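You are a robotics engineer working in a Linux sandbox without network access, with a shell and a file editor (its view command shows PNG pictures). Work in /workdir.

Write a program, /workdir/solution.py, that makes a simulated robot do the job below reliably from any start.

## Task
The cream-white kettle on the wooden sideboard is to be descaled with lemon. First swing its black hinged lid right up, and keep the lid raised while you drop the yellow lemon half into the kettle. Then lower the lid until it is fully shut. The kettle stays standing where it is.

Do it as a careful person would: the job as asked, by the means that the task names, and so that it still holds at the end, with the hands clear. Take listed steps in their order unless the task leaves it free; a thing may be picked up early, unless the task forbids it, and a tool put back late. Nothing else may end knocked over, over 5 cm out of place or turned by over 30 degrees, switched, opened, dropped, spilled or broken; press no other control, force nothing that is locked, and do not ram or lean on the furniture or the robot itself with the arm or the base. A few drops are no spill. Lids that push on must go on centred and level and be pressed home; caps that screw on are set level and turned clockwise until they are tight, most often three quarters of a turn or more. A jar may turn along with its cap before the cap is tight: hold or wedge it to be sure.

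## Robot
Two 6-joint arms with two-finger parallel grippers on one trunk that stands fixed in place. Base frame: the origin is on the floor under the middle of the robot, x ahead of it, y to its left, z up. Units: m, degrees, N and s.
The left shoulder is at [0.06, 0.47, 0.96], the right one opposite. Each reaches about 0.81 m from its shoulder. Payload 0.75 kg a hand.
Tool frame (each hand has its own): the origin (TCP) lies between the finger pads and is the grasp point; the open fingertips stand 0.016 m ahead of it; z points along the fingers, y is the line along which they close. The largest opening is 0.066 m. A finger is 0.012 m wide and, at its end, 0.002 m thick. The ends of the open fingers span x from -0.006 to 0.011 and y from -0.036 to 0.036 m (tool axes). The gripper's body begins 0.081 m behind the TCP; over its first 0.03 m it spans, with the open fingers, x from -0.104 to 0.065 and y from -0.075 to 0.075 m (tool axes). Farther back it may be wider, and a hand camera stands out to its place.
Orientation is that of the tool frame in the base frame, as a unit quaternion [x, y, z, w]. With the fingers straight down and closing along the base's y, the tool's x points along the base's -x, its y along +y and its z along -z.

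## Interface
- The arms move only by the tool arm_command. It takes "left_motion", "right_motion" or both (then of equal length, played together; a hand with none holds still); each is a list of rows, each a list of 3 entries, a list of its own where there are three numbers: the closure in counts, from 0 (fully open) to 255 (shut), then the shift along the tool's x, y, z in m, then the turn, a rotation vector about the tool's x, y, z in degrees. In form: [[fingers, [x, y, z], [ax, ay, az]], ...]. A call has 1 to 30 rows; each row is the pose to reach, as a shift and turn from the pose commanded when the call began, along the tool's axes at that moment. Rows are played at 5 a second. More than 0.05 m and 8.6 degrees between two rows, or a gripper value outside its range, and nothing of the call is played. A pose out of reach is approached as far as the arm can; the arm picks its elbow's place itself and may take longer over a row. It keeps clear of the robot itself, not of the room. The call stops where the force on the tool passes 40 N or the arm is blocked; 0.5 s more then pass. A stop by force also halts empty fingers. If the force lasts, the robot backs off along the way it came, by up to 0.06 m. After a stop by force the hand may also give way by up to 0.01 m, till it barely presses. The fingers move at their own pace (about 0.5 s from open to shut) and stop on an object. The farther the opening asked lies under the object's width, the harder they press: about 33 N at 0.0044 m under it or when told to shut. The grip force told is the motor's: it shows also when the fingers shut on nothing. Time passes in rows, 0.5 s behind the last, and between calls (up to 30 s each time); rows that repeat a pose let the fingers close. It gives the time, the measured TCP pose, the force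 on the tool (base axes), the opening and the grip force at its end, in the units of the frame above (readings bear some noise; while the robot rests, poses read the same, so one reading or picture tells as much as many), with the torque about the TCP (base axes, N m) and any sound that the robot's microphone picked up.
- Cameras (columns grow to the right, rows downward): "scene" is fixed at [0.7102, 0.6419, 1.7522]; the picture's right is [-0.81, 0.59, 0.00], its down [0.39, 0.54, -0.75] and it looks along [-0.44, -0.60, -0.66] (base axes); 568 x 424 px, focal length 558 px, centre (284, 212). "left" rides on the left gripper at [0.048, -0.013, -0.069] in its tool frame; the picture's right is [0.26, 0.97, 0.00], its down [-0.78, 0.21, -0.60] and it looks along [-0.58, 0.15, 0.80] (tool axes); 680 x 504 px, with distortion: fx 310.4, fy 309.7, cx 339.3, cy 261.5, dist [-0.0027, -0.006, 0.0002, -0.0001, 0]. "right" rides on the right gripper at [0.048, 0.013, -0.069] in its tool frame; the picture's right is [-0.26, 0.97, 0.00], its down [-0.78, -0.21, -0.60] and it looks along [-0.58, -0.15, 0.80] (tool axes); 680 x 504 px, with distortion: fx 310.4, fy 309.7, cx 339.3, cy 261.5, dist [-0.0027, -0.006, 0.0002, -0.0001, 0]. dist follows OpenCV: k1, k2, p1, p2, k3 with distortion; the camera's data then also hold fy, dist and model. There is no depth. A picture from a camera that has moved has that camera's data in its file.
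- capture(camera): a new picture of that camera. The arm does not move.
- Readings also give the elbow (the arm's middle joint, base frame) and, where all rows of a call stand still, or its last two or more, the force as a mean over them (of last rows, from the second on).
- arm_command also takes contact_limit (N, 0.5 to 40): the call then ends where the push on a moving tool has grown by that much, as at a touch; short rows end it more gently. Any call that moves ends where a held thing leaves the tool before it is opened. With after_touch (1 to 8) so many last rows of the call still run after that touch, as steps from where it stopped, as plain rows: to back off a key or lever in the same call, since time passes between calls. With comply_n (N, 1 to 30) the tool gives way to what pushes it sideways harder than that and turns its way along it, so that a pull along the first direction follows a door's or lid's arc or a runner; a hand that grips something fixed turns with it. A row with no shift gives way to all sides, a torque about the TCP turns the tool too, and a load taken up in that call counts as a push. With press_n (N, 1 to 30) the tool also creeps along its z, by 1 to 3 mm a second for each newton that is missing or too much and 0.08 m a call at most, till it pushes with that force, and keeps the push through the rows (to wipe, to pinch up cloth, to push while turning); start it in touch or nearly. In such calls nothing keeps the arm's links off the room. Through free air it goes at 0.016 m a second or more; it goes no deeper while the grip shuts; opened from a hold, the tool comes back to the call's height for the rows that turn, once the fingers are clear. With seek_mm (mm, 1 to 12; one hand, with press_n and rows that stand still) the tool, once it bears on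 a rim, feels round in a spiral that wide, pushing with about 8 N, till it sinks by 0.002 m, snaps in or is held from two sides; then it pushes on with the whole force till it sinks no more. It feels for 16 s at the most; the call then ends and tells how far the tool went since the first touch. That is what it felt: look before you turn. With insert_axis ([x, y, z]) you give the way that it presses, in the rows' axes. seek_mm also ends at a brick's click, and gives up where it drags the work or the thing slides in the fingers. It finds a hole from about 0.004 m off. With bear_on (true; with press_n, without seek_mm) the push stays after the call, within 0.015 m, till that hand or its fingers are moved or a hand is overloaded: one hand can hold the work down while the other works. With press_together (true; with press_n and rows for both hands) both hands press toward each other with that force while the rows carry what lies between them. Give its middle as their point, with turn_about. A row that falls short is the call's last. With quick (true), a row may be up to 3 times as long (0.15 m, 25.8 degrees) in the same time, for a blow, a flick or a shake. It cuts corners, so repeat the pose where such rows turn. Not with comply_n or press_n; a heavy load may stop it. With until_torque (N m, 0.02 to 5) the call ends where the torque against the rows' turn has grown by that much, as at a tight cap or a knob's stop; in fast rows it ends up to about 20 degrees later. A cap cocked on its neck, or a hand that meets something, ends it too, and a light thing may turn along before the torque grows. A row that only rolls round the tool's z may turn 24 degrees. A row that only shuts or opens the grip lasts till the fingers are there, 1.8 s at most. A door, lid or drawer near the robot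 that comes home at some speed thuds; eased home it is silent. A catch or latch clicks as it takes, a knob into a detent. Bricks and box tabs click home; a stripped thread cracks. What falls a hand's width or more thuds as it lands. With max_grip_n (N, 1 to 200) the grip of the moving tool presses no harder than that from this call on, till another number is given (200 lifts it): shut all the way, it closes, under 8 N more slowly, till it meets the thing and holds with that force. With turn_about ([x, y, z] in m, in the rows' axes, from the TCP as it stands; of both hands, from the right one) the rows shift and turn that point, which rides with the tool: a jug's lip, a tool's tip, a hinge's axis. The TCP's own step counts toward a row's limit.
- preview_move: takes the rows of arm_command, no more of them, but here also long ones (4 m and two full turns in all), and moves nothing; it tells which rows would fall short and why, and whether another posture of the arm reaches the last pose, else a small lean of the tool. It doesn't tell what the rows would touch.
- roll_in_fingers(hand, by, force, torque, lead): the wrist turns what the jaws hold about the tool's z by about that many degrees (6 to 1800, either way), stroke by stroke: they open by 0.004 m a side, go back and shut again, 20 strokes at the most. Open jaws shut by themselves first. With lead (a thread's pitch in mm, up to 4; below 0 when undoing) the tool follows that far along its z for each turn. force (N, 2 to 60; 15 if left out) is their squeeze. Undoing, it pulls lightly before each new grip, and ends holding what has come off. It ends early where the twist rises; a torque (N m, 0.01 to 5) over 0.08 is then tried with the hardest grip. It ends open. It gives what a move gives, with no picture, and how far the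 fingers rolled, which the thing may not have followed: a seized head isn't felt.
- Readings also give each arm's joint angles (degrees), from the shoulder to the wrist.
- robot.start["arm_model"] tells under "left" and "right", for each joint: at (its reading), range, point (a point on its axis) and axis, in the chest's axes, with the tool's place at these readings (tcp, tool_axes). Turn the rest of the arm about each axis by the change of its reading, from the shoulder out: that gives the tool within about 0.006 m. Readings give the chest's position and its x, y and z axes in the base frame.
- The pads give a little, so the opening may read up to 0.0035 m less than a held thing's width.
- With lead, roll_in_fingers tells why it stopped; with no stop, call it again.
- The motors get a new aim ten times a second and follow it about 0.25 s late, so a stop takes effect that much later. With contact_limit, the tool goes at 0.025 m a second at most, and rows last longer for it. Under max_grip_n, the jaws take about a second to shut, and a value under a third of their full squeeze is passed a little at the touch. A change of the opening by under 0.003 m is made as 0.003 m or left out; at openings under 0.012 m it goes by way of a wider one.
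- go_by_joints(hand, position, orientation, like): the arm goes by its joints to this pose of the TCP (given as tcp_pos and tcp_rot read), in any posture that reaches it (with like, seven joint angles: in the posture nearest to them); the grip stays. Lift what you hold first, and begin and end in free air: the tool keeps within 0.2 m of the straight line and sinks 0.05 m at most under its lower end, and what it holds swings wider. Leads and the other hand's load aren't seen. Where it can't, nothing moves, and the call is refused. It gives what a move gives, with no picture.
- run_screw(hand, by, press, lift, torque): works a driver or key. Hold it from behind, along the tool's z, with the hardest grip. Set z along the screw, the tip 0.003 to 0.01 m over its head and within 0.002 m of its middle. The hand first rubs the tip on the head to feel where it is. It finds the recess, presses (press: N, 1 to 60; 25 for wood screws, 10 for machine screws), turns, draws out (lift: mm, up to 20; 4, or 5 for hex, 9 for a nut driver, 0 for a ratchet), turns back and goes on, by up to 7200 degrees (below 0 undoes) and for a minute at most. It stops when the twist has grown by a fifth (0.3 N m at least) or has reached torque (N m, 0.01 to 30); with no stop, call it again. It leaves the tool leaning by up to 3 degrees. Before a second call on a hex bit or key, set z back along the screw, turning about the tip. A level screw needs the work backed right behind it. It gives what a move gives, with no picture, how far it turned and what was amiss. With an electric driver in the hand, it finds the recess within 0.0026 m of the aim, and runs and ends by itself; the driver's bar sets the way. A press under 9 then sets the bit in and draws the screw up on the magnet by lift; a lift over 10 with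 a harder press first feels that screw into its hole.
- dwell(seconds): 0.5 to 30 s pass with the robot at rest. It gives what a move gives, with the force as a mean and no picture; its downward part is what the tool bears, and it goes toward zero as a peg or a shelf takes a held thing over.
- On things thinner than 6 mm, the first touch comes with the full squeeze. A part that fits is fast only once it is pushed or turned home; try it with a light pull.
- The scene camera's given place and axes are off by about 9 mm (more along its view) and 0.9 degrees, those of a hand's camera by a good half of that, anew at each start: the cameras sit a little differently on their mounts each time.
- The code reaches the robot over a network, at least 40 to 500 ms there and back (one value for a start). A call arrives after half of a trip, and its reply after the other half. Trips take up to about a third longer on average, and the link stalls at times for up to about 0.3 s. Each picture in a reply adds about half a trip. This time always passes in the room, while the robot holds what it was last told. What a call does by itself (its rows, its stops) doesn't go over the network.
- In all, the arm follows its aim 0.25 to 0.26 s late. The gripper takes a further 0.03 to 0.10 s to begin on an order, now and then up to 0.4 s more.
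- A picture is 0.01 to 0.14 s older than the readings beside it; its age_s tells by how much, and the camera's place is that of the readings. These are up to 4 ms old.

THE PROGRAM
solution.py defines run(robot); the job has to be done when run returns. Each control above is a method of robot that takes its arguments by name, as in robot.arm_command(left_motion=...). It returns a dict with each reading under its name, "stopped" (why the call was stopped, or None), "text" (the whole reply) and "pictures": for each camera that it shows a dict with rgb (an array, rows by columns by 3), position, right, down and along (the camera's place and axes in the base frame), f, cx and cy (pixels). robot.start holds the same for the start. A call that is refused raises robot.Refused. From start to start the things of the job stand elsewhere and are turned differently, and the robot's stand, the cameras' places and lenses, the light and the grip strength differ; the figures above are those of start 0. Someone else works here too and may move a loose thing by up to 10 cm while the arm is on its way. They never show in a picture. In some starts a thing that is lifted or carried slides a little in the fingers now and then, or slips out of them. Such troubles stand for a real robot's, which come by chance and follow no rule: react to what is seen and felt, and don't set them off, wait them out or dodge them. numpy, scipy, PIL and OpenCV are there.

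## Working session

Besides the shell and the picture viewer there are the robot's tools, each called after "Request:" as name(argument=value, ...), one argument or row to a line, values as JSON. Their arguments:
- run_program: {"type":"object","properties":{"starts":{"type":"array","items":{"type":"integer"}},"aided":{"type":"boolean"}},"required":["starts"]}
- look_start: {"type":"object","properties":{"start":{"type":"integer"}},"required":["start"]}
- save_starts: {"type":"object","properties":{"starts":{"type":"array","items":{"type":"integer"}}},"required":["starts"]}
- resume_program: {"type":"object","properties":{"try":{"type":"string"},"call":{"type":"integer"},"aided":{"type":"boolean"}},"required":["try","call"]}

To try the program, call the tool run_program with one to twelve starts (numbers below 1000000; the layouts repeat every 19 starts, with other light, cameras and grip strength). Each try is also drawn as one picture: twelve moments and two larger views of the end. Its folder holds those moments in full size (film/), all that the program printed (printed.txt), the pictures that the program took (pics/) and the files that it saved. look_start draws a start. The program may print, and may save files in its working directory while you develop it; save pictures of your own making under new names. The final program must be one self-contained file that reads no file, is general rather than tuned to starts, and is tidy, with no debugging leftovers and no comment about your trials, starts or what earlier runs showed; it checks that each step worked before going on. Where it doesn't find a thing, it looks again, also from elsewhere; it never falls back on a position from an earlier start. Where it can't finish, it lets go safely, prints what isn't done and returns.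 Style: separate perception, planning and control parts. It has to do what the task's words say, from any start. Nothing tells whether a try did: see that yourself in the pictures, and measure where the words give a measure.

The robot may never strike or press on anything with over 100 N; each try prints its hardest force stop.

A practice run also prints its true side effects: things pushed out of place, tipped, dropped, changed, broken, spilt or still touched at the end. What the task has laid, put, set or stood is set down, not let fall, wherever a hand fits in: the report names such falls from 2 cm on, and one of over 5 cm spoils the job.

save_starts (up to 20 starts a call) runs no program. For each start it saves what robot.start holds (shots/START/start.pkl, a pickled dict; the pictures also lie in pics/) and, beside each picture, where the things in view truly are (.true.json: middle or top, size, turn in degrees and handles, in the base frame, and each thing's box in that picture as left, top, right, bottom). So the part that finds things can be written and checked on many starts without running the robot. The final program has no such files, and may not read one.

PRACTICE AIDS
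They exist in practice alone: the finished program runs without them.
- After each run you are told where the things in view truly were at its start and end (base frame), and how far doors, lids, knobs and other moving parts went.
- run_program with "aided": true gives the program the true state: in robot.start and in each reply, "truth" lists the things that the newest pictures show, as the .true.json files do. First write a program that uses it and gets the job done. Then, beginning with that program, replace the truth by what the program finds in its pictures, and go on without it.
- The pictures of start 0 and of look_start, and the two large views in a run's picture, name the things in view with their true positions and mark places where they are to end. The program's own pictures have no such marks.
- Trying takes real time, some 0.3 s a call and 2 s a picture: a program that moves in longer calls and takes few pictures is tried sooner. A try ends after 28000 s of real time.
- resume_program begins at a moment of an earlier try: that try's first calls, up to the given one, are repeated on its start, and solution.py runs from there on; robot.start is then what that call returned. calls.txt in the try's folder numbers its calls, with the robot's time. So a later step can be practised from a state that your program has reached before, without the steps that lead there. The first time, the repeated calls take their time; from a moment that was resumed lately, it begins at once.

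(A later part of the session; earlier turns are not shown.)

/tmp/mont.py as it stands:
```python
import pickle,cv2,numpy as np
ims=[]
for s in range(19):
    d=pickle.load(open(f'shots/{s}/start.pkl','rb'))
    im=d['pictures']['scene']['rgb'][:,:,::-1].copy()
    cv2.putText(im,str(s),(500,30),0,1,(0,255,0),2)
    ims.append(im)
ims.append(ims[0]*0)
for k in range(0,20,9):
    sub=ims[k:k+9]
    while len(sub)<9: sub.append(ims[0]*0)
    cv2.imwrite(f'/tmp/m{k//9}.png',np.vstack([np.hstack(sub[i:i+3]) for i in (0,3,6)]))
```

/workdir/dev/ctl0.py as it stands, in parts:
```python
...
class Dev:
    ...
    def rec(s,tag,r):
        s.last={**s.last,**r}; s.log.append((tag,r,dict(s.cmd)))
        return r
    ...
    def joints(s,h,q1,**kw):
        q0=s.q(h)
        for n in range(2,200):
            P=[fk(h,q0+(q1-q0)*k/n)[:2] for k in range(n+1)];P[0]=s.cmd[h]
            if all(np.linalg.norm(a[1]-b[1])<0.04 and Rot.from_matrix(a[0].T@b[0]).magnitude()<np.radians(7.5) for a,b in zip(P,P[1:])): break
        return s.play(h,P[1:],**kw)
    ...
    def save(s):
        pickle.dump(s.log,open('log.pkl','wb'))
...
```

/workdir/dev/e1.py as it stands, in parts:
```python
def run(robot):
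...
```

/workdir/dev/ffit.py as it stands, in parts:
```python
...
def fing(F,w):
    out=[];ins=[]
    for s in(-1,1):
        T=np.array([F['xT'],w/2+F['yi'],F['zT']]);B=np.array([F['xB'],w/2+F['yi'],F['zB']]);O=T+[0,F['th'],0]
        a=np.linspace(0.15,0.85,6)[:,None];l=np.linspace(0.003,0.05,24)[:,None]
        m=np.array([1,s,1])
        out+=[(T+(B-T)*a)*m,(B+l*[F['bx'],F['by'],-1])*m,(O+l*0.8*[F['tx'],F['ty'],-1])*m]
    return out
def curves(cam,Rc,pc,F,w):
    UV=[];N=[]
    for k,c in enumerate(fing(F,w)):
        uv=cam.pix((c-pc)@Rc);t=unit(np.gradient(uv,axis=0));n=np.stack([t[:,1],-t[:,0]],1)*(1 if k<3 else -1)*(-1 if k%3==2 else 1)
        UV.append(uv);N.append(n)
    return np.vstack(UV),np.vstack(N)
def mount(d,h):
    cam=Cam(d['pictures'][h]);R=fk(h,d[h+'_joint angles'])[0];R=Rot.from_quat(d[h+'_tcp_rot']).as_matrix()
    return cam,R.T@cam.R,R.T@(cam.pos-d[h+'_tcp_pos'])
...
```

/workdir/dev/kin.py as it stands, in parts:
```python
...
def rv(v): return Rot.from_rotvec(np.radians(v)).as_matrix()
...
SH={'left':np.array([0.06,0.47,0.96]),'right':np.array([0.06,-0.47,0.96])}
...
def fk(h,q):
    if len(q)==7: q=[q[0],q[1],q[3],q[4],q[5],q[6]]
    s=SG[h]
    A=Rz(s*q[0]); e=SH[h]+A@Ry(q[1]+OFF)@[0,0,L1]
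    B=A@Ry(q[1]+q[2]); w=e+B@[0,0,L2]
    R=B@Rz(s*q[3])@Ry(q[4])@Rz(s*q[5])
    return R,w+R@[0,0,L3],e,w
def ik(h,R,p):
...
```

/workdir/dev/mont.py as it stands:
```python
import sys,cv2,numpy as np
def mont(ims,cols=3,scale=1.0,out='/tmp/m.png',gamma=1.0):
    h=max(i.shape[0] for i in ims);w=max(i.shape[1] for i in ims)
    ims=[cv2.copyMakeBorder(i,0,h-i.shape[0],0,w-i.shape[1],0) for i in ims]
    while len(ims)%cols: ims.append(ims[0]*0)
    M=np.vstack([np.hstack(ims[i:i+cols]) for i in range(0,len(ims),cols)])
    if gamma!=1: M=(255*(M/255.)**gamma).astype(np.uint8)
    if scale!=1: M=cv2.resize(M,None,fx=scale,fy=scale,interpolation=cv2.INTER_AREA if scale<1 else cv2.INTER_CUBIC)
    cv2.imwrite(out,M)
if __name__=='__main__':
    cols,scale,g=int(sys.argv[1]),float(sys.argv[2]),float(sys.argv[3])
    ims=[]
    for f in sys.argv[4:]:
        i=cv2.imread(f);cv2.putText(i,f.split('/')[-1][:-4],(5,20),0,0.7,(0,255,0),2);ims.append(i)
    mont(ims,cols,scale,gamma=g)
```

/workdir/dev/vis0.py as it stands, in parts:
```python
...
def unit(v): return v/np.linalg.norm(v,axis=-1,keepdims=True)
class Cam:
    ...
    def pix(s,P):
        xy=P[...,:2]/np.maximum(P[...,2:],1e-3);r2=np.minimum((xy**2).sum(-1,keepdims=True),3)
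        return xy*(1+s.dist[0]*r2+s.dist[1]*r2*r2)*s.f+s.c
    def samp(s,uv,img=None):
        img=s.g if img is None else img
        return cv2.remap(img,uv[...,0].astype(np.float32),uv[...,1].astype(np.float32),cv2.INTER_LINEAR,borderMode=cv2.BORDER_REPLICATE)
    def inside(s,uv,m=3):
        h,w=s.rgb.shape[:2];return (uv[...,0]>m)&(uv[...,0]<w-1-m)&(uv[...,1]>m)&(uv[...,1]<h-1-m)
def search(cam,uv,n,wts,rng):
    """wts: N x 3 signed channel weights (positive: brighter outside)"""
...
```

View /tmp/m.png

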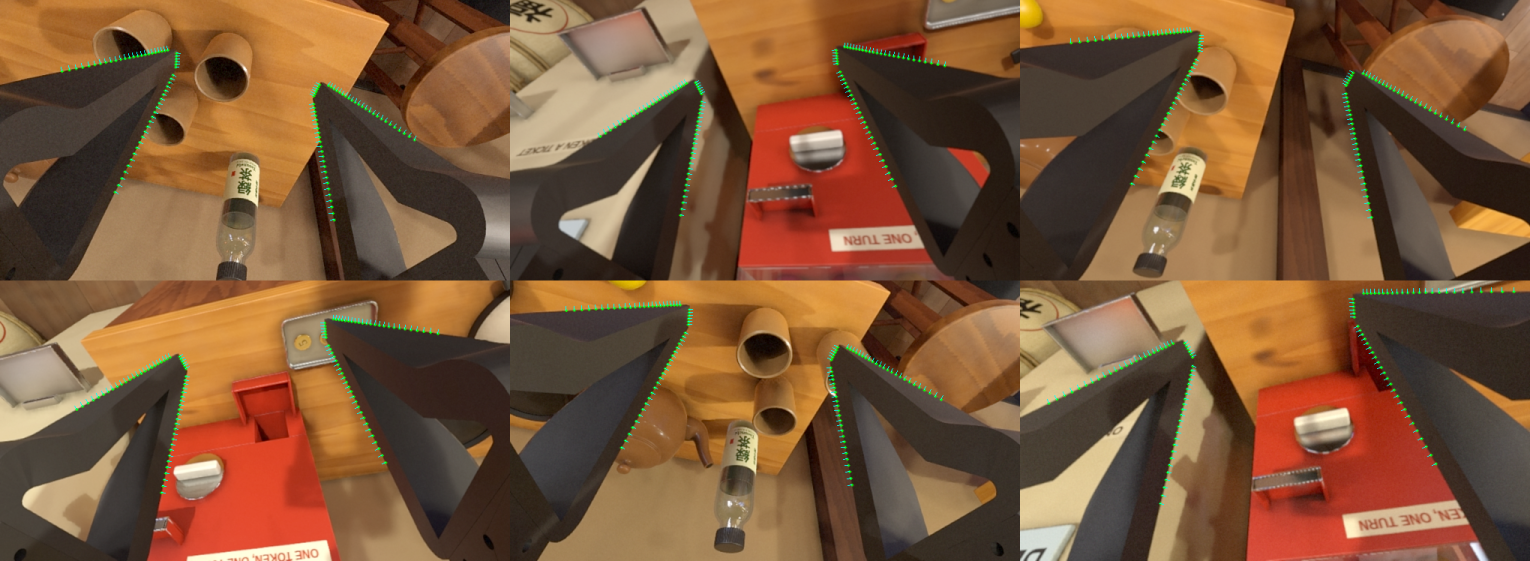

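```bash
cd /workdir/dev; cat > kmod.py <<'E'
from vis0 import *
from scipy.interpolate import CubicSpline
K0=dict(r0=0.078,r1=0.0775,r2=0.0725,r3=0.066,r4=0.059,zf=0.012,rf=0.077,
 rr=0.058,zr=0.194,tr=0.002,sa=0.025,ss=20.,sp=2.,sz=0.004,
 lr=0.056,lx=0.0,lz=0.199,lt=0.002,lc=-0.038,
 kx=-0.013,kz=0.222,kr=0.007,kt=0.004,st=0.0045,sz0=0.209,
 hx=0.062,hz=0.199,hl=0.016,hr=0.003,
 ax=0.128,at=0.178,ab=0.05,ac=0.025,ar=0.011,
 ga=-90.,gw=0.012,g0=0.035,g1=0.135,go=0.001)
ZS=np.array([0.012,0.04,0.09,0.14,0.19])
def prof(K): return CubicSpline(ZS,[K['r%d'%i] for i in range(5)],bc_type='natural')
def tube(c,r,eye,away):
    t=unit(np.gradient(c,axis=0));n=unit(np.cross(t,eye-c))
    n*=np.sign((n*away).sum(1,keepdims=True)) if away is not None else 1
    return c+n*r,n
def contours(K,eye):
    """list of (name,points,outward dirs,valid)"""
    out=[];P=prof(K);rho=np.hypot(eye[0],eye[1]);ph=np.arctan2(eye[1],eye[0]);Z=np.array([0,0,1.])
    z=np.linspace(0.025,0.185,24);r=P(z);c=(r+P(z,1)*(eye[2]-z))/rho
    for s in(-1,1):
        a=ph+s*np.arccos(np.clip(c,-1,1));n=np.stack([np.cos(a),np.sin(a),0*a],1)
        out.append(('body',n*r[:,None]+z[:,None]*Z,n,(np.abs(c)<0.95)&((z<0.14)|(np.cos(a)>-0.5))))
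    a=np.radians(np.arange(-177,180,6.));n=np.stack([np.cos(a),np.sin(a),0*a],1)
    p=n*K['r0']+K['zf']*Z;face=(n*unit(eye-p)).sum(1)
    out.append(('foot',p,0*n-Z,(face>0.15)&(np.abs(np.degrees(a)+60)>15)))
    a=np.radians(np.arange(2,360,4.));n=np.stack([np.cos(a),np.sin(a),0*a],1);b=np.exp(-np.abs((np.degrees(a)-180)/K['ss'])**K['sp'])
    c=n*(K['rr']+K['sa']*b)[:,None]+(K['zr']+K['sz']*b)[:,None]*Z
    t=unit(np.gradient(c,axis=0));o=np.cross(t,Z);p,m=tube(c,K['tr'],eye,o)
    face=(o*unit(eye-c)).sum(1)
    out.append(('rim',p,-m,(face>0.15)&(np.cos(a)<0.93)&(b<0.7)))
    out.append(('lip',p,m,(b>0.1)&((face<-0.1)|(b>0.7))))
    a=np.radians(np.arange(-129,130,6.));n=np.stack([np.cos(a),np.sin(a),0*a],1);c=n*K['lr']+[K['lx'],0,K['lz']]
    p,m=tube(c,K['lt'],eye,n);face=(n*unit(eye-c)).sum(1)
    out.append(('lid',p,m,(face<0.0)&(np.cos(a)<0.93)))
    y=np.linspace(-0.035,0.035,12);c=np.stack([0*y+K['lc'],y,0*y+K['lz']],1);p,m=tube(c,K['lt'],eye,np.array([-1.,0,0]))
    out.append(('cut',p,m,y==y))
    kc=np.array([K['kx'],0,K['kz']]);v=unit(eye-kc);e1=unit(np.cross(v,Z));e2=np.cross(e1,v)
    a=np.radians(np.arange(0,360,12.));m=np.cos(a)[:,None]*e1+np.sin(a)[:,None]*e2
    m=unit(m+v*0.01/np.linalg.norm(eye-kc));h=m*[1,1,0]
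    out.append(('knob',kc+h/np.sqrt((h*h).sum(1,keepdims=True)+0.003)*K['kr']+m*K['kt'],m,np.abs(np.degrees(a)-270)>30))
    y=np.linspace(-0.9,0.9,6)*K['hl'];c=np.stack([0*y+K['hx'],y,0*y+K['hz']],1);p,m=tube(c,K['hr'],eye,np.array([1.,0,0]))
    out.append(('hinge',p,m,np.abs(y)>0.012))
    q=np.radians(np.linspace(10,80,5));ac=K['ac'];X=K['ax']-ac
    xz=np.vstack([np.stack([np.linspace(0.072,X,5),np.full(5,K['at'])],1),np.stack([X+ac*np.sin(q),K['at']-ac+ac*np.cos(q)],1),np.stack([np.full(10,K['ax']),np.linspace(K['at']-ac,K['ab']+ac,10)],1),np.stack([X+ac*np.cos(q),K['ab']+ac-ac*np.sin(q)],1),np.stack([np.linspace(X,0.086,3),np.full(3,K['ab'])],1)])
    c=np.stack([xz[:,0],0*xz[:,0],xz[:,1]],1);t=unit(np.gradient(c,axis=0));ok=np.abs((t*unit(eye-c)).sum(1))<0.85
    for s in(-1,1):
        m=s*unit(np.cross(t,eye-c));out.append(('handle',c+m*K['ar'],m,ok))
    ga=np.radians(K['ga']);n=np.array([np.cos(ga),np.sin(ga),0]);t=np.cross(Z,n);ok=n@unit(eye-n*0.07-0.09*Z)>0.25
    G=lambda u,z:(P(z)+K['go'])[:,None]*n+u[:,None]*t+z[:,None]*Z
    z=K['g0']+(K['g1']-K['g0'])*np.linspace(0.08,0.92,10);u=np.linspace(-0.6,0.6,3)*K['gw']
    for s,zz in((-1,K['g0']),(1,K['g1'])):
        out.append(('gauge',G(0*z+s*K['gw'],z),np.tile(s*t,(10,1)),np.full(10,ok)))
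        out.append(('gauge',G(u,0*u+zz),np.tile(s*Z,(3,1)),np.full(3,ok)))
    return out
WT=dict(body=(0,-0.3,-0.7),foot=(-0.3,-0.3,-0.4),rim=(-0.2,-0.3,-0.5),lip=(0.7,0.3,0),lid=(0.7,0.3,0),cut=(0,0,0),knob=(0,0,0),hinge=(0.7,0.3,0),handle=(0.7,0.3,0),gauge=(0.3,0.3,0.4))
def hidden(K,p,eye):
    q=p[:,None]+unit(eye-p)[:,None]*np.linspace(0.006,0.25,40)[None,:,None]
    return ((np.hypot(q[...,0],q[...,1])<prof(K)(np.clip(q[...,2],0.012,0.19))-0.002)&(q[...,2]<0.195)).any(1)
def model2d(K,cam,R,p,full=True):
    """R,p: camera axes and place in the kettle frame"""
    C=contours(K,p);P=np.vstack([c[1] for c in C]);uv=cam.pix((P-p)@R)
    if not full: return uv
    N=[]
    for c in C:
        u=cam.pix((c[1]-p)@R);t=unit(np.gradient(u,axis=0)+1e-9);n=np.stack([t[:,1],-t[:,0]],1)
        o=cam.pix((c[1]+c[2]*0.001-p)@R)-u;N.append(n*np.sign((n*o).sum(1,keepdims=True)))
    names=np.concatenate([[c[0]]*len(c[1]) for c in C]);ok=np.concatenate([c[3] for c in C])&cam.inside(uv)&~hidden(K,P,p)
    return uv,np.vstack(N),names,ok
def draw(cam,uv,ok,k=3,size=(260,300),col=None):
    c=uv[ok].mean(0);x,y=int(c[0]-size[0]/2),int(c[1]-size[1]/2)
    im=cv2.warpAffine(cam.rgb[:,:,::-1],np.array([[k,0,-k*x],[0,k,-k*y]],float),(int(size[0]*k),int(size[1]*k)),flags=cv2.INTER_CUBIC)
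    im=(255*(im/255.)**0.6).astype(np.uint8)
    for u in uv[ok]: cv2.circle(im,tuple(((u-[x,y])*k*8).astype(int)),11,(0,255,0),-1,cv2.LINE_AA,3)
    return im
E
cat > kfit0.py <<'E'
from kmod import *
from mont import mont
import pickle
np.set_printoptions(precision=4,suppress=True,linewidth=200)
L=pickle.load(open('../runs/002_start0/log.pkl','rb'))
O=np.array([0.48,-0.012,0.9])
def Z(x0,y0,px,py,pts): return {k:(x0+(u-px)/3.2-0.5,y0+(v-py)/3.2-0.5) for k,(u,v) in pts.items()}
obs={(7,'right'):Z(230,130,0,0,dict(kt=(275,150),cm=(155,430),cp=(178,185),hp=(640,142),hm=(678,215))),
(33,'left'):Z(210,35,768,0,dict(kt=(1200,195),cp=(1222,507),cm=(1443,207),sp=(1515,430),hm=(983,110),hp=(908,200))),
(31,'left'):Z(230,30,0,640,dict(cp=(420,850),cm=(128,960),sp=(70,800),kt=(342,1100))),
(3,'right'):Z(255,160,768,640,dict(kt=(1018,760),cm=(998,962),cp=(903,778),sp=(830,925),hp=(1232,695),hm=(1288,748)))}
cams={k:Cam(L[k[0]][1]['pictures'][k[1]]) for k in obs}
def res(x):
    kx,kz,cx,cy,cz,sx,sz,hl=x[:8];P=dict(kt=(kx,0,kz),cm=(cx,-cy,cz),cp=(cx,cy,cz),sp=(sx,0,sz),hp=(0.062,hl,0.199),hm=(0.062,-hl,0.199));r=[]
    for i,k in enumerate(obs):
        c=cams[k];d=x[8+6*i:14+6*i];R=rv(d[3:])@c.R;p=c.pos-O+d[:3]
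        for n,u in obs[k].items(): r+=list(c.pix((np.array(P[n])-p)@R)-u)
        r+=list(d[:3]/0.007)+list(d[3:]/3)
    return r
o=least_squares(res,np.r_[-0.013,0.226,-0.04,0.042,0.199,-0.08,0.2,0.016,np.zeros(24)],x_scale='jac');print(o.x[:8],o.cost);print(o.x[8:].reshape(-1,6))
ims=[]
for i,k in enumerate(obs):
    c=cams[k];d=o.x[8+6*i:14+6*i];uv,n,nm,ok=model2d(K0,c,rv(d[3:])@c.R,c.pos-O+d[:3]);ims.append(draw(c,uv,ok,2.3,(220,300)))
mont(ims,4)
E
python3 kfit0.py
```

```text
[-0.0111  0.2226 -0.0406  0.0405  0.1968 -0.0791  0.1968  0.014 ] 17.39513329340092
[[ 0.0087 -0.0092 -0.0011  1.1607 -4.4764 -1.8519]
 [ 0.0044 -0.001  -0.0008  1.2884 -2.2615 -2.1314]
 [ 0.0023 -0.0039 -0.0014  2.951  -1.5137 -2.3094]
 [ 0.0093 -0.008   0.0035  0.1321 -4.1873  0.9154]]
```

View /tmp/m.png

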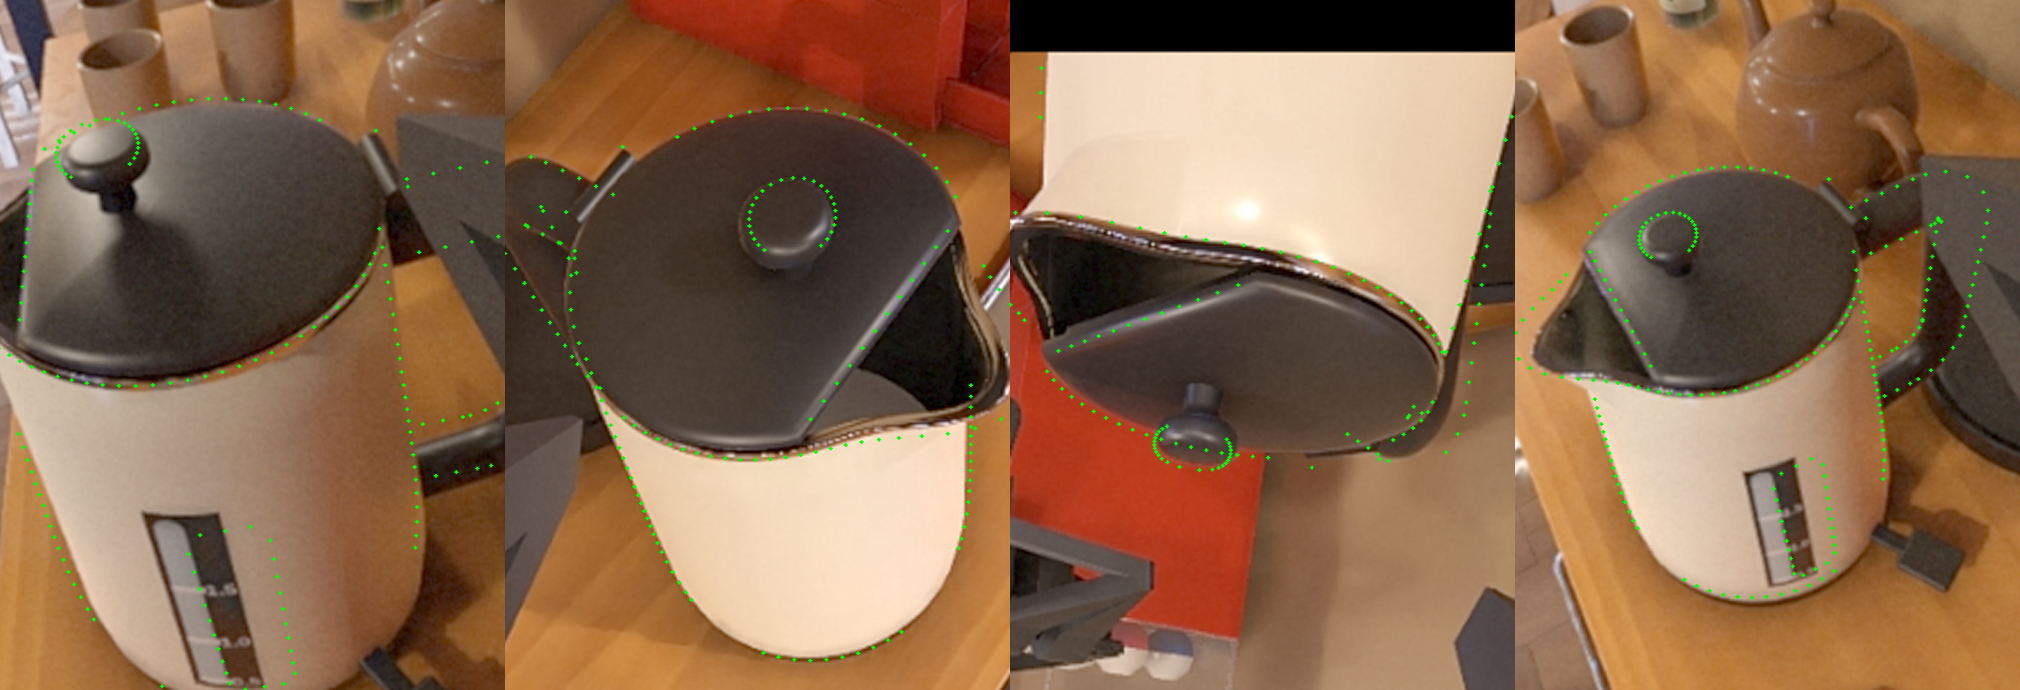

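```bash
cd /workdir/dev; cat > kfit.py <<'E'
from kmod import *
from mont import mont
import pickle,json,sys
from scipy.sparse import lil_matrix
np.set_printoptions(precision=2,suppress=True,linewidth=200)
K=dict(K0,ga=-103.,g1=0.137,g0=0.03,kx=-0.0115,kz=0.219,kr=0.008,lc=-0.039,lz=0.197,zr=0.193,sa=0.021,at=0.178,ab=0.04,ax=0.125)
import os
if os.path.exists('K.json'): K=json.load(open('K.json'))
FG=dict(xT=0.0088,zT=0.016,xB=-0.0009,zB=0.016,yi=-0.0002,th=0.002,bx=-0.351,by=0.0945,tx=0.207,ty=0.414)
import ffit
def fmask(cam,Rc,pc,w):
    m=np.zeros(cam.rgb.shape[:2],np.uint8);C=ffit.fing(FG,w)
    for s in(0,1):
        a=cam.pix((C[3*s+1]-pc)@Rc);b=cam.pix((C[3*s+2]-pc)@Rc)
        P=np.array([a[0]+unit(a[-1]-a[0])*2000,a[0]-unit(a[-1]-a[0])*6,b[0]-unit(b[-1]-b[0])*6,b[0]+unit(b[-1]-b[0])*2000])
        cv2.fillPoly(m,[P.astype(np.int32)],1)
    return cv2.dilate(m,np.ones((13,13)))
def calib(cam,Rc,pc):
    P=np.vstack(ffit.fing(FG,0.066));uv,n=ffit.curves(cam,Rc,pc,FG,0.066)
    g=cv2.GaussianBlur(cam.g[...,0],(0,0),2.0);gx=cv2.Sobel(g,cv2.CV_32F,1,0)/8;gy=cv2.Sobel(g,cv2.CV_32F,0,1)/8
    a=np.arange(-0.014,0.0141,0.001);O=np.stack(np.meshgrid(a,a,a),-1).reshape(-1,3);U=cam.pix((P[None]-pc-O[:,None])@Rc)
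    s=cam.samp(U,gx)*n[:,0]+cam.samp(U,gy)*n[:,1];x=np.r_[O[(np.tanh(s/0.01)*cam.inside(U)).mean(1).argmax()],0,0,0]
    for rng in(6,3,2):
        uv,n=ffit.curves(cam,Rc@rv(x[3:]),pc+x[:3],FG,0.066);t,sc=search(cam,uv,n,np.tile([0.6,0.3,0.1],(len(uv),1)),rng);wt=np.clip((sc-0.02)/0.06,0,1)*cam.inside(uv);T=uv+n*t[:,None]
        x=least_squares(lambda x:np.r_[rob(((cam.pix((P-pc-x[:3])@(Rc@rv(x[3:])))-T)*n).sum(1),0.5)*wt*0.5,x[:3]/0.004,x[3:]/0.5],x,x_scale='jac').x
    return Rc@rv(x[3:]),pc+x[:3]
def rob(r,s): return np.sign(r)*np.sqrt(np.log1p((r/s)**2))
def coarse(K,cam,R,p,lat,dep,step):
    uv,n,nm,ok=model2d(K,cam,R,p);P=np.vstack([c[1] for c in contours(K,p)]);W=np.array([WT[k] for k in nm]);ok=ok&(np.abs(W).sum(1)>0)
    P,n,W=P[ok],n[ok],W[ok]
    v=unit([0,0,0.15]-p);e1=unit(np.cross(v,[0,0,1]));e2=np.cross(v,e1)
    a=np.arange(-lat,lat+1e-6,step);O=np.stack(np.meshgrid(a,a,np.linspace(-dep,dep,7)),-1).reshape(-1,3)@np.array([e1,e2,v])
    sg=max(1.5,0.5*step*cam.f[0]/np.linalg.norm([0,0,0.15]-p));g=cv2.GaussianBlur(cam.g,(0,0),sg)
    U=cam.pix((P[None]-p-O[:,None])@R)
    s=((cam.samp(U+n*sg,g)-cam.samp(U-n*sg,g))*W).sum(-1);vis=cam.inside(U)*(1-cam.samp(U,cam.mask))
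    s=(np.tanh(s/0.1)*vis).mean(1);return p+O[s.argmax()],s.max()
def pose(V,x):
    R0,p0=V['R'],V['p'];Q=rv(x[3:]);c=V['c'];return Q@R0,c+Q@(p0-c)+x[:3]
def match(K,V,rng):
    cam=V['cam'];uv,n,nm,ok=model2d(K,cam,*pose(V,V['x']));ok&=cam.samp(uv[None],cam.mask)[0]<0.5
    t,sc=search(cam,uv,n,np.array([WT[k] for k in nm],float),rng);lo=np.where(np.isin(nm,['knob','cut']),0.3,1)
    V['m']=(uv+n*t[:,None],n,np.clip((sc/lo-0.02)/0.06,0,1)*ok);V['ok']=ok;V['t']=t;V['nm']=nm
def one(K,V,x):
    T,n,w=V['m'];r=((model2d(K,V['cam'],*pose(V,x),full=False)-T)*n).sum(1)
    return np.r_[rob(r,0.7)*w*0.6,x[:3]/V['sp'],x[3:]/V['sr']]
def views(run,start):
    L=pickle.load(open(f'../runs/{run}/log.pkl','rb'));d=pickle.load(open(f'../shots/{start}/start.pkl','rb'));out=[]
    t=json.load(open(f'../shots/{start}/pics/000_scene.true.json'))['things'];Rk,O=kpose(t);cal={};nom={}
    for h in SH: cam,Rc,pc=ffit.mount(d,h);nom[h]=Rc,pc;cal[h]=calib(cam,Rc,pc)
    last=d
    for i,(tag,r,cmd) in enumerate(L):
        last={**last,**r}
        for h,pic in r.get('pictures',{}).items():
            if h=='scene' or tag not in('R','L') or (h=='left' and last['left_tcp_pos'][2]<1.12): continue
            cam=Cam(pic);cam.mask=fmask(cam,*cal[h],last[h+'_grip_width']).astype(np.float32)
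            Rt=cam.R@nom[h][0].T;pt=np.array(last[h+'_tcp_pos'])
            out.append(dict(cam=cam,R=Rk.T@Rt@cal[h][0],p=Rk.T@(pt+Rt@cal[h][1]-O),c=Rk.T@(pt-O),sp=0.01,sr=3,x=np.zeros(6),name=f'{run[:3]}:{i}{h[0]}',Rk=Rk,q=last[h+'_joint angles'],hand=h))
    return out
def kpose(t):
    l=[x for x in t if x['name']=='kettle lid'][0];ax=unit(np.array(l['axis']));Rk=np.array([np.cross(ax,[0,0,1]),ax,[0,0,1]]).T
    return Rk,np.array(l['pivot'])-Rk@[0.062,0,0.199]
def solve1(K,V,rngs=(10,6,4,3)):
    for rng in rngs:
        match(K,V,rng);V['x']=least_squares(lambda x:one(K,V,x),V['x'],x_scale=[.001]*3+[.3]*3,max_nfev=12).x
def sceneviews():
    Vs=[]
    for s in range(19):
        d=pickle.load(open(f'../shots/{s}/start.pkl','rb'));Rk,O=kpose(json.load(open(f'../shots/{s}/pics/000_scene.true.json'))['things'])
        cam=Cam(d['pictures']['scene']);cam.mask=np.zeros(cam.rgb.shape[:2],np.float32);p=Rk.T@(cam.pos-O)
        Vs.append(dict(cam=cam,R=Rk.T@cam.R,p=p,c=p,sp=0.007,sr=0.6,x=np.zeros(6),name=f's{s}',hand='scene'))
    return Vs
def init(K,V):
    p,sc=coarse(K,V['cam'],V['R'],V['p'],0.05,0.02,0.004);V['x'][:3]=p-V['p'];V['sc']=sc
    solve1(K,V,(5,3,2) if V['hand']=='scene' else (14,10,6,4,3))
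if __name__=='__main__':
    Vs=sceneviews()
    for a in sys.argv[1:]: Vs+=views(a,int(a.split('start')[1]))
    for V in Vs: init(K,V)
    keys=[k for k in K if k not in('st','sz0','hl','zf0','rf','tr','lt','hx','hz','r0')];sc=np.array([10. if k in('ss','ga') else 1. if k=='sp' else 0.006 for k in keys]);k0=np.array([K[k] for k in keys])
    for rng in(6,4,3,3,2,2):
        for V in Vs: match(K,V,rng if V['hand']!='scene' else min(rng,3))
        for it in range(3):
            kv=np.array([K[k] for k in keys]);nk=len(kv);H=np.diag(1/sc**2);g=(kv-k0)/sc**2;Bs=[]
            for V in Vs:
                r=one(K,V,V['x']);Jk=np.array([(one({**K,k:K[k]+s*1e-3},V,V['x'])-r)/(s*1e-3) for k,s in zip(keys,sc)]).T
                Jx=np.array([(one(K,V,V['x']+e)-r)/e.sum() for e in np.diag([1e-5]*3+[1e-3]*3)]).T
                A=np.linalg.inv(Jx.T@Jx);B=Jk.T@Jx;H=H+Jk.T@Jk-B@A@B.T;g=g+Jk.T@r-B@A@Jx.T@r;Bs.append((A,B,Jx.T@r))
            dk=-np.linalg.solve(H,g)*0.6
            for k,v in zip(keys,dk): K[k]+=float(v)
            for V,(A,B,b) in zip(Vs,Bs): V['x']=V['x']-A@(0.6*b+B.T@dk)
        print(rng,sum((one(K,V,V['x'])**2).sum() for V in Vs))
    print({k:round(v,4) for k,v in K.items()});json.dump(K,open('K.json','w'))
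    for V in Vs:
        g=V['m'][2]>0.5
        print(V['name'],round(V['sc'],2),V['x'][:3]*1000,V['x'][3:],'med',np.median(np.abs(V['t'][g])).round(2),g.sum(),V['ok'].sum(),V.get('q',''))
    print('scene depth bias',np.mean([V['x'][:3]@unit(V['p']) for V in Vs[:19]]))
    mont([draw(V['cam'],model2d(K,V['cam'],*pose(V,V['x']),full=False),V['ok'],1.8,(270,300)) for V in Vs[19:][:8]]+[draw(V['cam'],model2d(K,V['cam'],*pose(V,V['x']),full=False),V['ok'],3,(162,180)) for V in (Vs[1],Vs[12],Vs[15],Vs[17])],4,0.9)
E
time python3 kfit.py 002_start0
```

```text
6 1030.3131446405403
4 1016.4366727269469
3 995.8734434392213
3 989.4250388623743
2 835.5323473063542
2 826.8489133759468
{'r0': 0.078, 'r1': 0.0769, 'r2': 0.0716, 'r3': 0.0662, 'r4': 0.0607, 'zf': 0.0162, 'rf': 0.077, 'rr': 0.0564, 'zr': 0.1945, 'tr': 0.002, 'sa': 0.0188, 'ss': 14.6884, 'sp': 1.4931, 'sz': 0.0036, 'lr': 0.0561, 'lx': 0.0009, 'lz': 0.1991, 'lt': 0.002, 'lc': -0.0398, 'kx': -0.0111, 'kz': 0.2217, 'kr': 0.0067, 'kt': 0.005, 'st': 0.0045, 'sz0': 0.209, 'hx': 0.062, 'hz': 0.199, 'hl': 0.016, 'hr': 0.0032, 'ax': 0.1243, 'at': 0.1784, 'ab': 0.0396, 'ac': 0.0322, 'ar': 0.0108, 'ga': -102.1949, 'gw': 0.0123, 'g0': 0.0333, 'g1': 0.1441, 'go': -0.0009}
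s0 0.72 [-0.5889  1.6774 -4.8519] [-0.6035 -0.1295  0.0021] med 0.32 208 224 
s1 0.73 [ 5.0166 -5.5728  4.365 ] [ 0.1092 -0.1225 -0.1395] med 0.26 219 234 
s2 0.58 [2.865  3.5284 3.3948] [ 0.1078 -0.0593 -0.1978] med 0.3 197 227 
s3 0.64 [-3.5692 -2.709  -5.3488] [-0.4189  0.0674  0.0129] med 0.22 163 193 
s4 0.72 [  1.3451  -5.7104 -11.7264] [-0.6416 -0.263   0.281 ] med 0.34 187 218 
s5 0.83 [-0.9849 -9.0637  5.8376] [-0.2736  0.3976 -0.309 ] med 0.34 237 238 
s6 0.55 [0.1613 1.8102 9.646 ] [0.0989 0.6917 0.2033] med 0.39 181 209 
s7 0.73 [-1.7869  3.7132  7.691 ] [-0.8362 -0.468   0.1676] med 0.24 163 189 
s8 0.76 [ 0.4357 -2.5322  2.357 ] [ 0.1069 -0.0124  0.5541] med 0.22 220 236 
s9 0.75 [ 0.005  -0.7784 -6.4163] [-0.2691  0.6552 -0.1565] med 0.15 162 195 
s10 0.79 [0.5764 1.5725 6.1685] [-0.2198  0.7573  0.2165] med 0.32 204 223 
s11 0.79 [ 9.6493 10.6616 -6.8867] [ 0.4129  0.5635 -0.7051] med 0.26 217 227 
s12 0.85 [4.9057 6.1302 0.952 ] [0.5712 0.4052 0.0427] med 0.35 240 243 
s13 0.68 [-0.3295  0.9176 -5.9034] [ 0.1735 -0.3123  0.9865] med 0.38 196 211 
s14 0.74 [ 0.9851  0.9897 14.6131] [ 0.0198 -0.437   0.5115] med 0.21 154 185 
s15 0.73 [0.5254 2.1305 0.9693] [ 0.1492  0.0556 -0.1286] med 0.24 212 224 
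s16 0.81 [  9.9833 -10.0372  -1.0231] [-0.4756 -0.9108  0.0789] med 0.28 169 184 
s17 0.82 [-2.8526 -2.6179  6.6873] [0.526  0.4547 0.1666] med 0.25 206 215 
s18 0.67 [ 1.3507 -6.4906  2.9349] [0.9863 0.0563 0.5853] med 0.37 172 188 
002:3r 0.49 [15.9033 -4.1724  3.3788] [ 0.6848 -3.3001 -0.3775] med 0.41 192 213 [25.9, -5.9, 0.0, 87.9, -123.5, -51.6, -61.7]
002:5r 0.38 [16.8289 -3.3379  2.7665] [ 1.3209 -3.438  -1.9383] med 0.38 170 203 [15.8, 12.5, 0.0, 80.7, -100.6, -73.8, -89.1]
002:7r 0.32 [17.3231 -4.5666  2.4896] [ 1.4613 -3.2027 -2.0492] med 0.44 154 183 [21.6, 16.2, 0.0, 80.3, -99.3, -67.9, -91.4]
002:9r 0.28 [18.0976 -4.0695  2.8181] [ 0.9904 -3.1306 -1.5582] med 0.47 115 133 [27.5, 20.5, 0.0, 75.5, -99.1, -62.2, -90.3]
002:11r 0.34 [18.114  -4.0903  2.31  ] [ 0.8195 -3.2079 -1.2841] med 0.29 85 88 [32.6, 25.9, 0.0, 68.9, -99.9, -57.4, -87.7]
002:13r 0.3 [18.3911 -3.968   2.5027] [ 0.642  -3.3001 -1.4242] med 0.42 77 83 [32.7, 26.2, 0.0, 70.2, -98.6, -56.8, -90.5]
002:31l 0.5 [ 0.7462 -3.6731  3.6362] [ 2.1727 -0.2361 -0.6189] med 0.8 107 131 [49.4, -1.2, 0.0, 82.8, 0.3, 45.7, -0.8]
002:33l 0.52 [-2.3969 -5.2257 -1.4625] [ 1.5337 -2.2896  0.1763] med 0.31 144 172 [49.5, -1.6, 0.0, 83.2, 0.1, 45.0, 159.0]
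scene depth bias 6.028043533973628e-05
real	0m34.800s
user	0m34.184s
sys	0m0.915s
```

View /tmp/m.png

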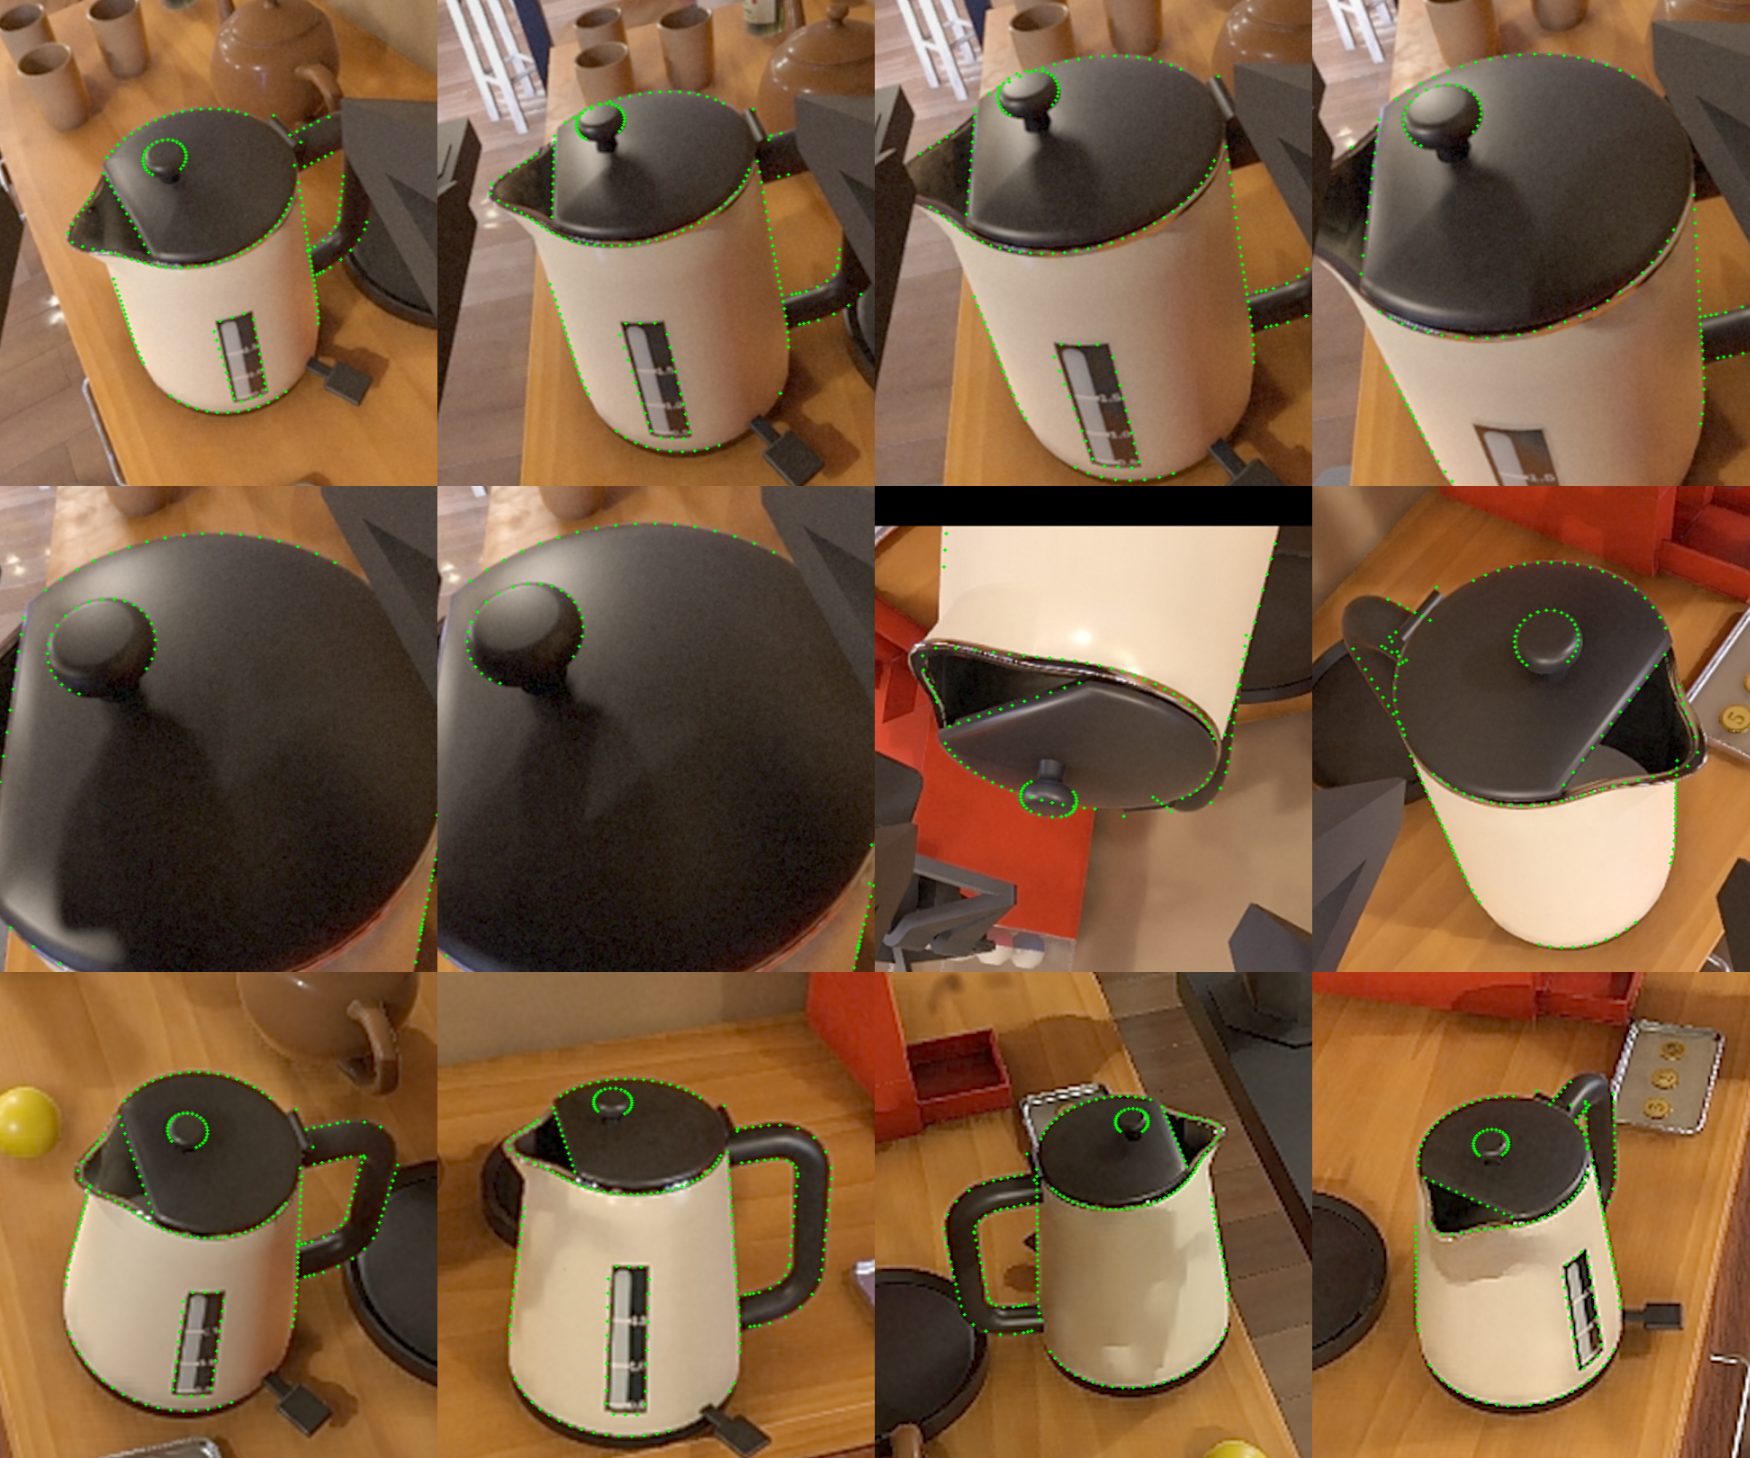

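```bash
cd /workdir/dev; cat > e2.py <<'E'
def run(robot):
    D=Dev(robot); rng=np.random.default_rng(1)
    try:
        def step(h,q,n=2,hold=0):
            q0=Q[h];P=[fk(h,q0+(q-q0)*k/n)[:2] for k in range(1,n+1)];P+=[P[-1]]*hold
            R0,p0=D.cmd[h]
            rows=[[0,(R0.T@(p-p0)).tolist(),Rot.from_matrix(R0.T@R).as_rotvec(degrees=True).tolist()] for R,p in P]
            D.rec('s',robot.arm_command(**{h+'_motion':rows}));D.cmd[h]=P[-1];Q[h]=q
            print(h[0],(q-Q0).round(2),(D.q(h)-q).round(2),D.last[h+'_force'])
        Q={}
        h='right';Q0=np.array([62,28,45,-60,45,-60.]);D.joints(h,Q0,tag='go');Q[h]=Q0
        for k in (0.5,1,1.5,2,3,4,3.5,3,2.5,2,1,0,-1,-2,-1,0): step(h,Q0+k*np.array([1,-1,-1,1,1,1]))
        step(h,Q0,hold=5)
        D.rec('d',robot.dwell(seconds=5));print((D.q(h)-Q0).round(2))
        print('dither')
        for rep in range(3):
            for a in (3,-2.4,1.8,-1.2,0.6,0): step(h,Q0+a*np.array([0,1,1,0,0,0])*(1 if rep!=1 else -1)*(0.6 if rep==2 else 1),n=2)
    finally: D.save()
E
cat kin.py ctl0.py e2.py > ../solution.py; python3 - <<'E'
from kin import *
import pickle
np.set_printoptions(precision=1,suppress=True,linewidth=200)
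print(fk('right',[62,28,45,-60,45,-60.])[1].round(3).tolist())
L=pickle.load(open('../runs/002_start0/log.pkl','rb'));prev={}
for tag,r,cmd in L:
    if 'time' not in r: continue
    for h in SH:
        q=np.array(r[h+'_joint angles'])[[0,1,3,4,5,6]];c=min(ik(h,*cmd[h]),key=lambda a:np.abs(a-q).sum())
        if h in prev and np.abs(c-prev[h]).max()>0.5 and tag!='gbj': print(h[0],tag,'dq',c-prev[h],'lag',q-c)
        prev[h]=c
E
```

```text
[0.467, 0.034, 1.258]
r v dq [ -24.3   23.6    3.7 -123.2 -111.6  -62. ] lag [ 0.2  0.5 -0.8 -0.3  0.   0.3]
r v dq [-10.1  18.8  -8.7  23.5 -22.6 -27.7] lag [ 0.2  0.1  0.7 -0.9  0.4  0.6]
r v dq [ 6.2  3.5 -0.5  1.1  6.6 -2.1] lag [-0.2  0.3  0.8 -0.7 -0.3  0.3]
r v dq [ 5.7  4.4 -4.9 -0.1  5.5  1.5] lag [-0.   0.3  0.9 -0.3 -0.1 -0.1]
r v dq [ 5.2  5.5 -7.  -1.   4.9  2.7] lag [-0.1  0.2  1.2 -0.2 -0.2 -0.1]
r v dq [-0.   0.3  2.4  1.7  0.4 -3.2] lag [-0.   0.2  0.1 -0.6  0.   0.2]
r back dq [-5.3 -6.   1.8 -2.3 -5.9  3.8] lag [ 0.2  2.5 -0.  -0.2  0.4 -0.1]
l l dq [ 40.   38.6 -27.5   0.1 -21.5  -0.1] lag [ 0.1 -0.5  1.2 -0.4  0.1  0.4]
l l dq [  0.   -0.1  13.6  -0.  -13.5   0. ] lag [ 0.2  0.  -1.  -0.4  1.   0.2]
l l dq [ 0.   1.1  5.  -0.  -6.2  0. ] lag [ 0.1 -0.1 -0.7 -0.4  0.8  0.2]
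l l dq [  0.   14.4 -65.8  -0.   51.4  -0. ] lag [ 0.2  1.5 -2.2 -0.5  1.1  0.1]
l l dq [  9.1 -37.6  66.3   1.  -73.7  -1.2] lag [ 0.2  1.8  0.1 -0.7  0.4  0.4]
l l dq [  0.   0.   0.   0.   0. 160.] lag [ 0.3  1.4  0.5 -0.9 -0.3  0.2]
```

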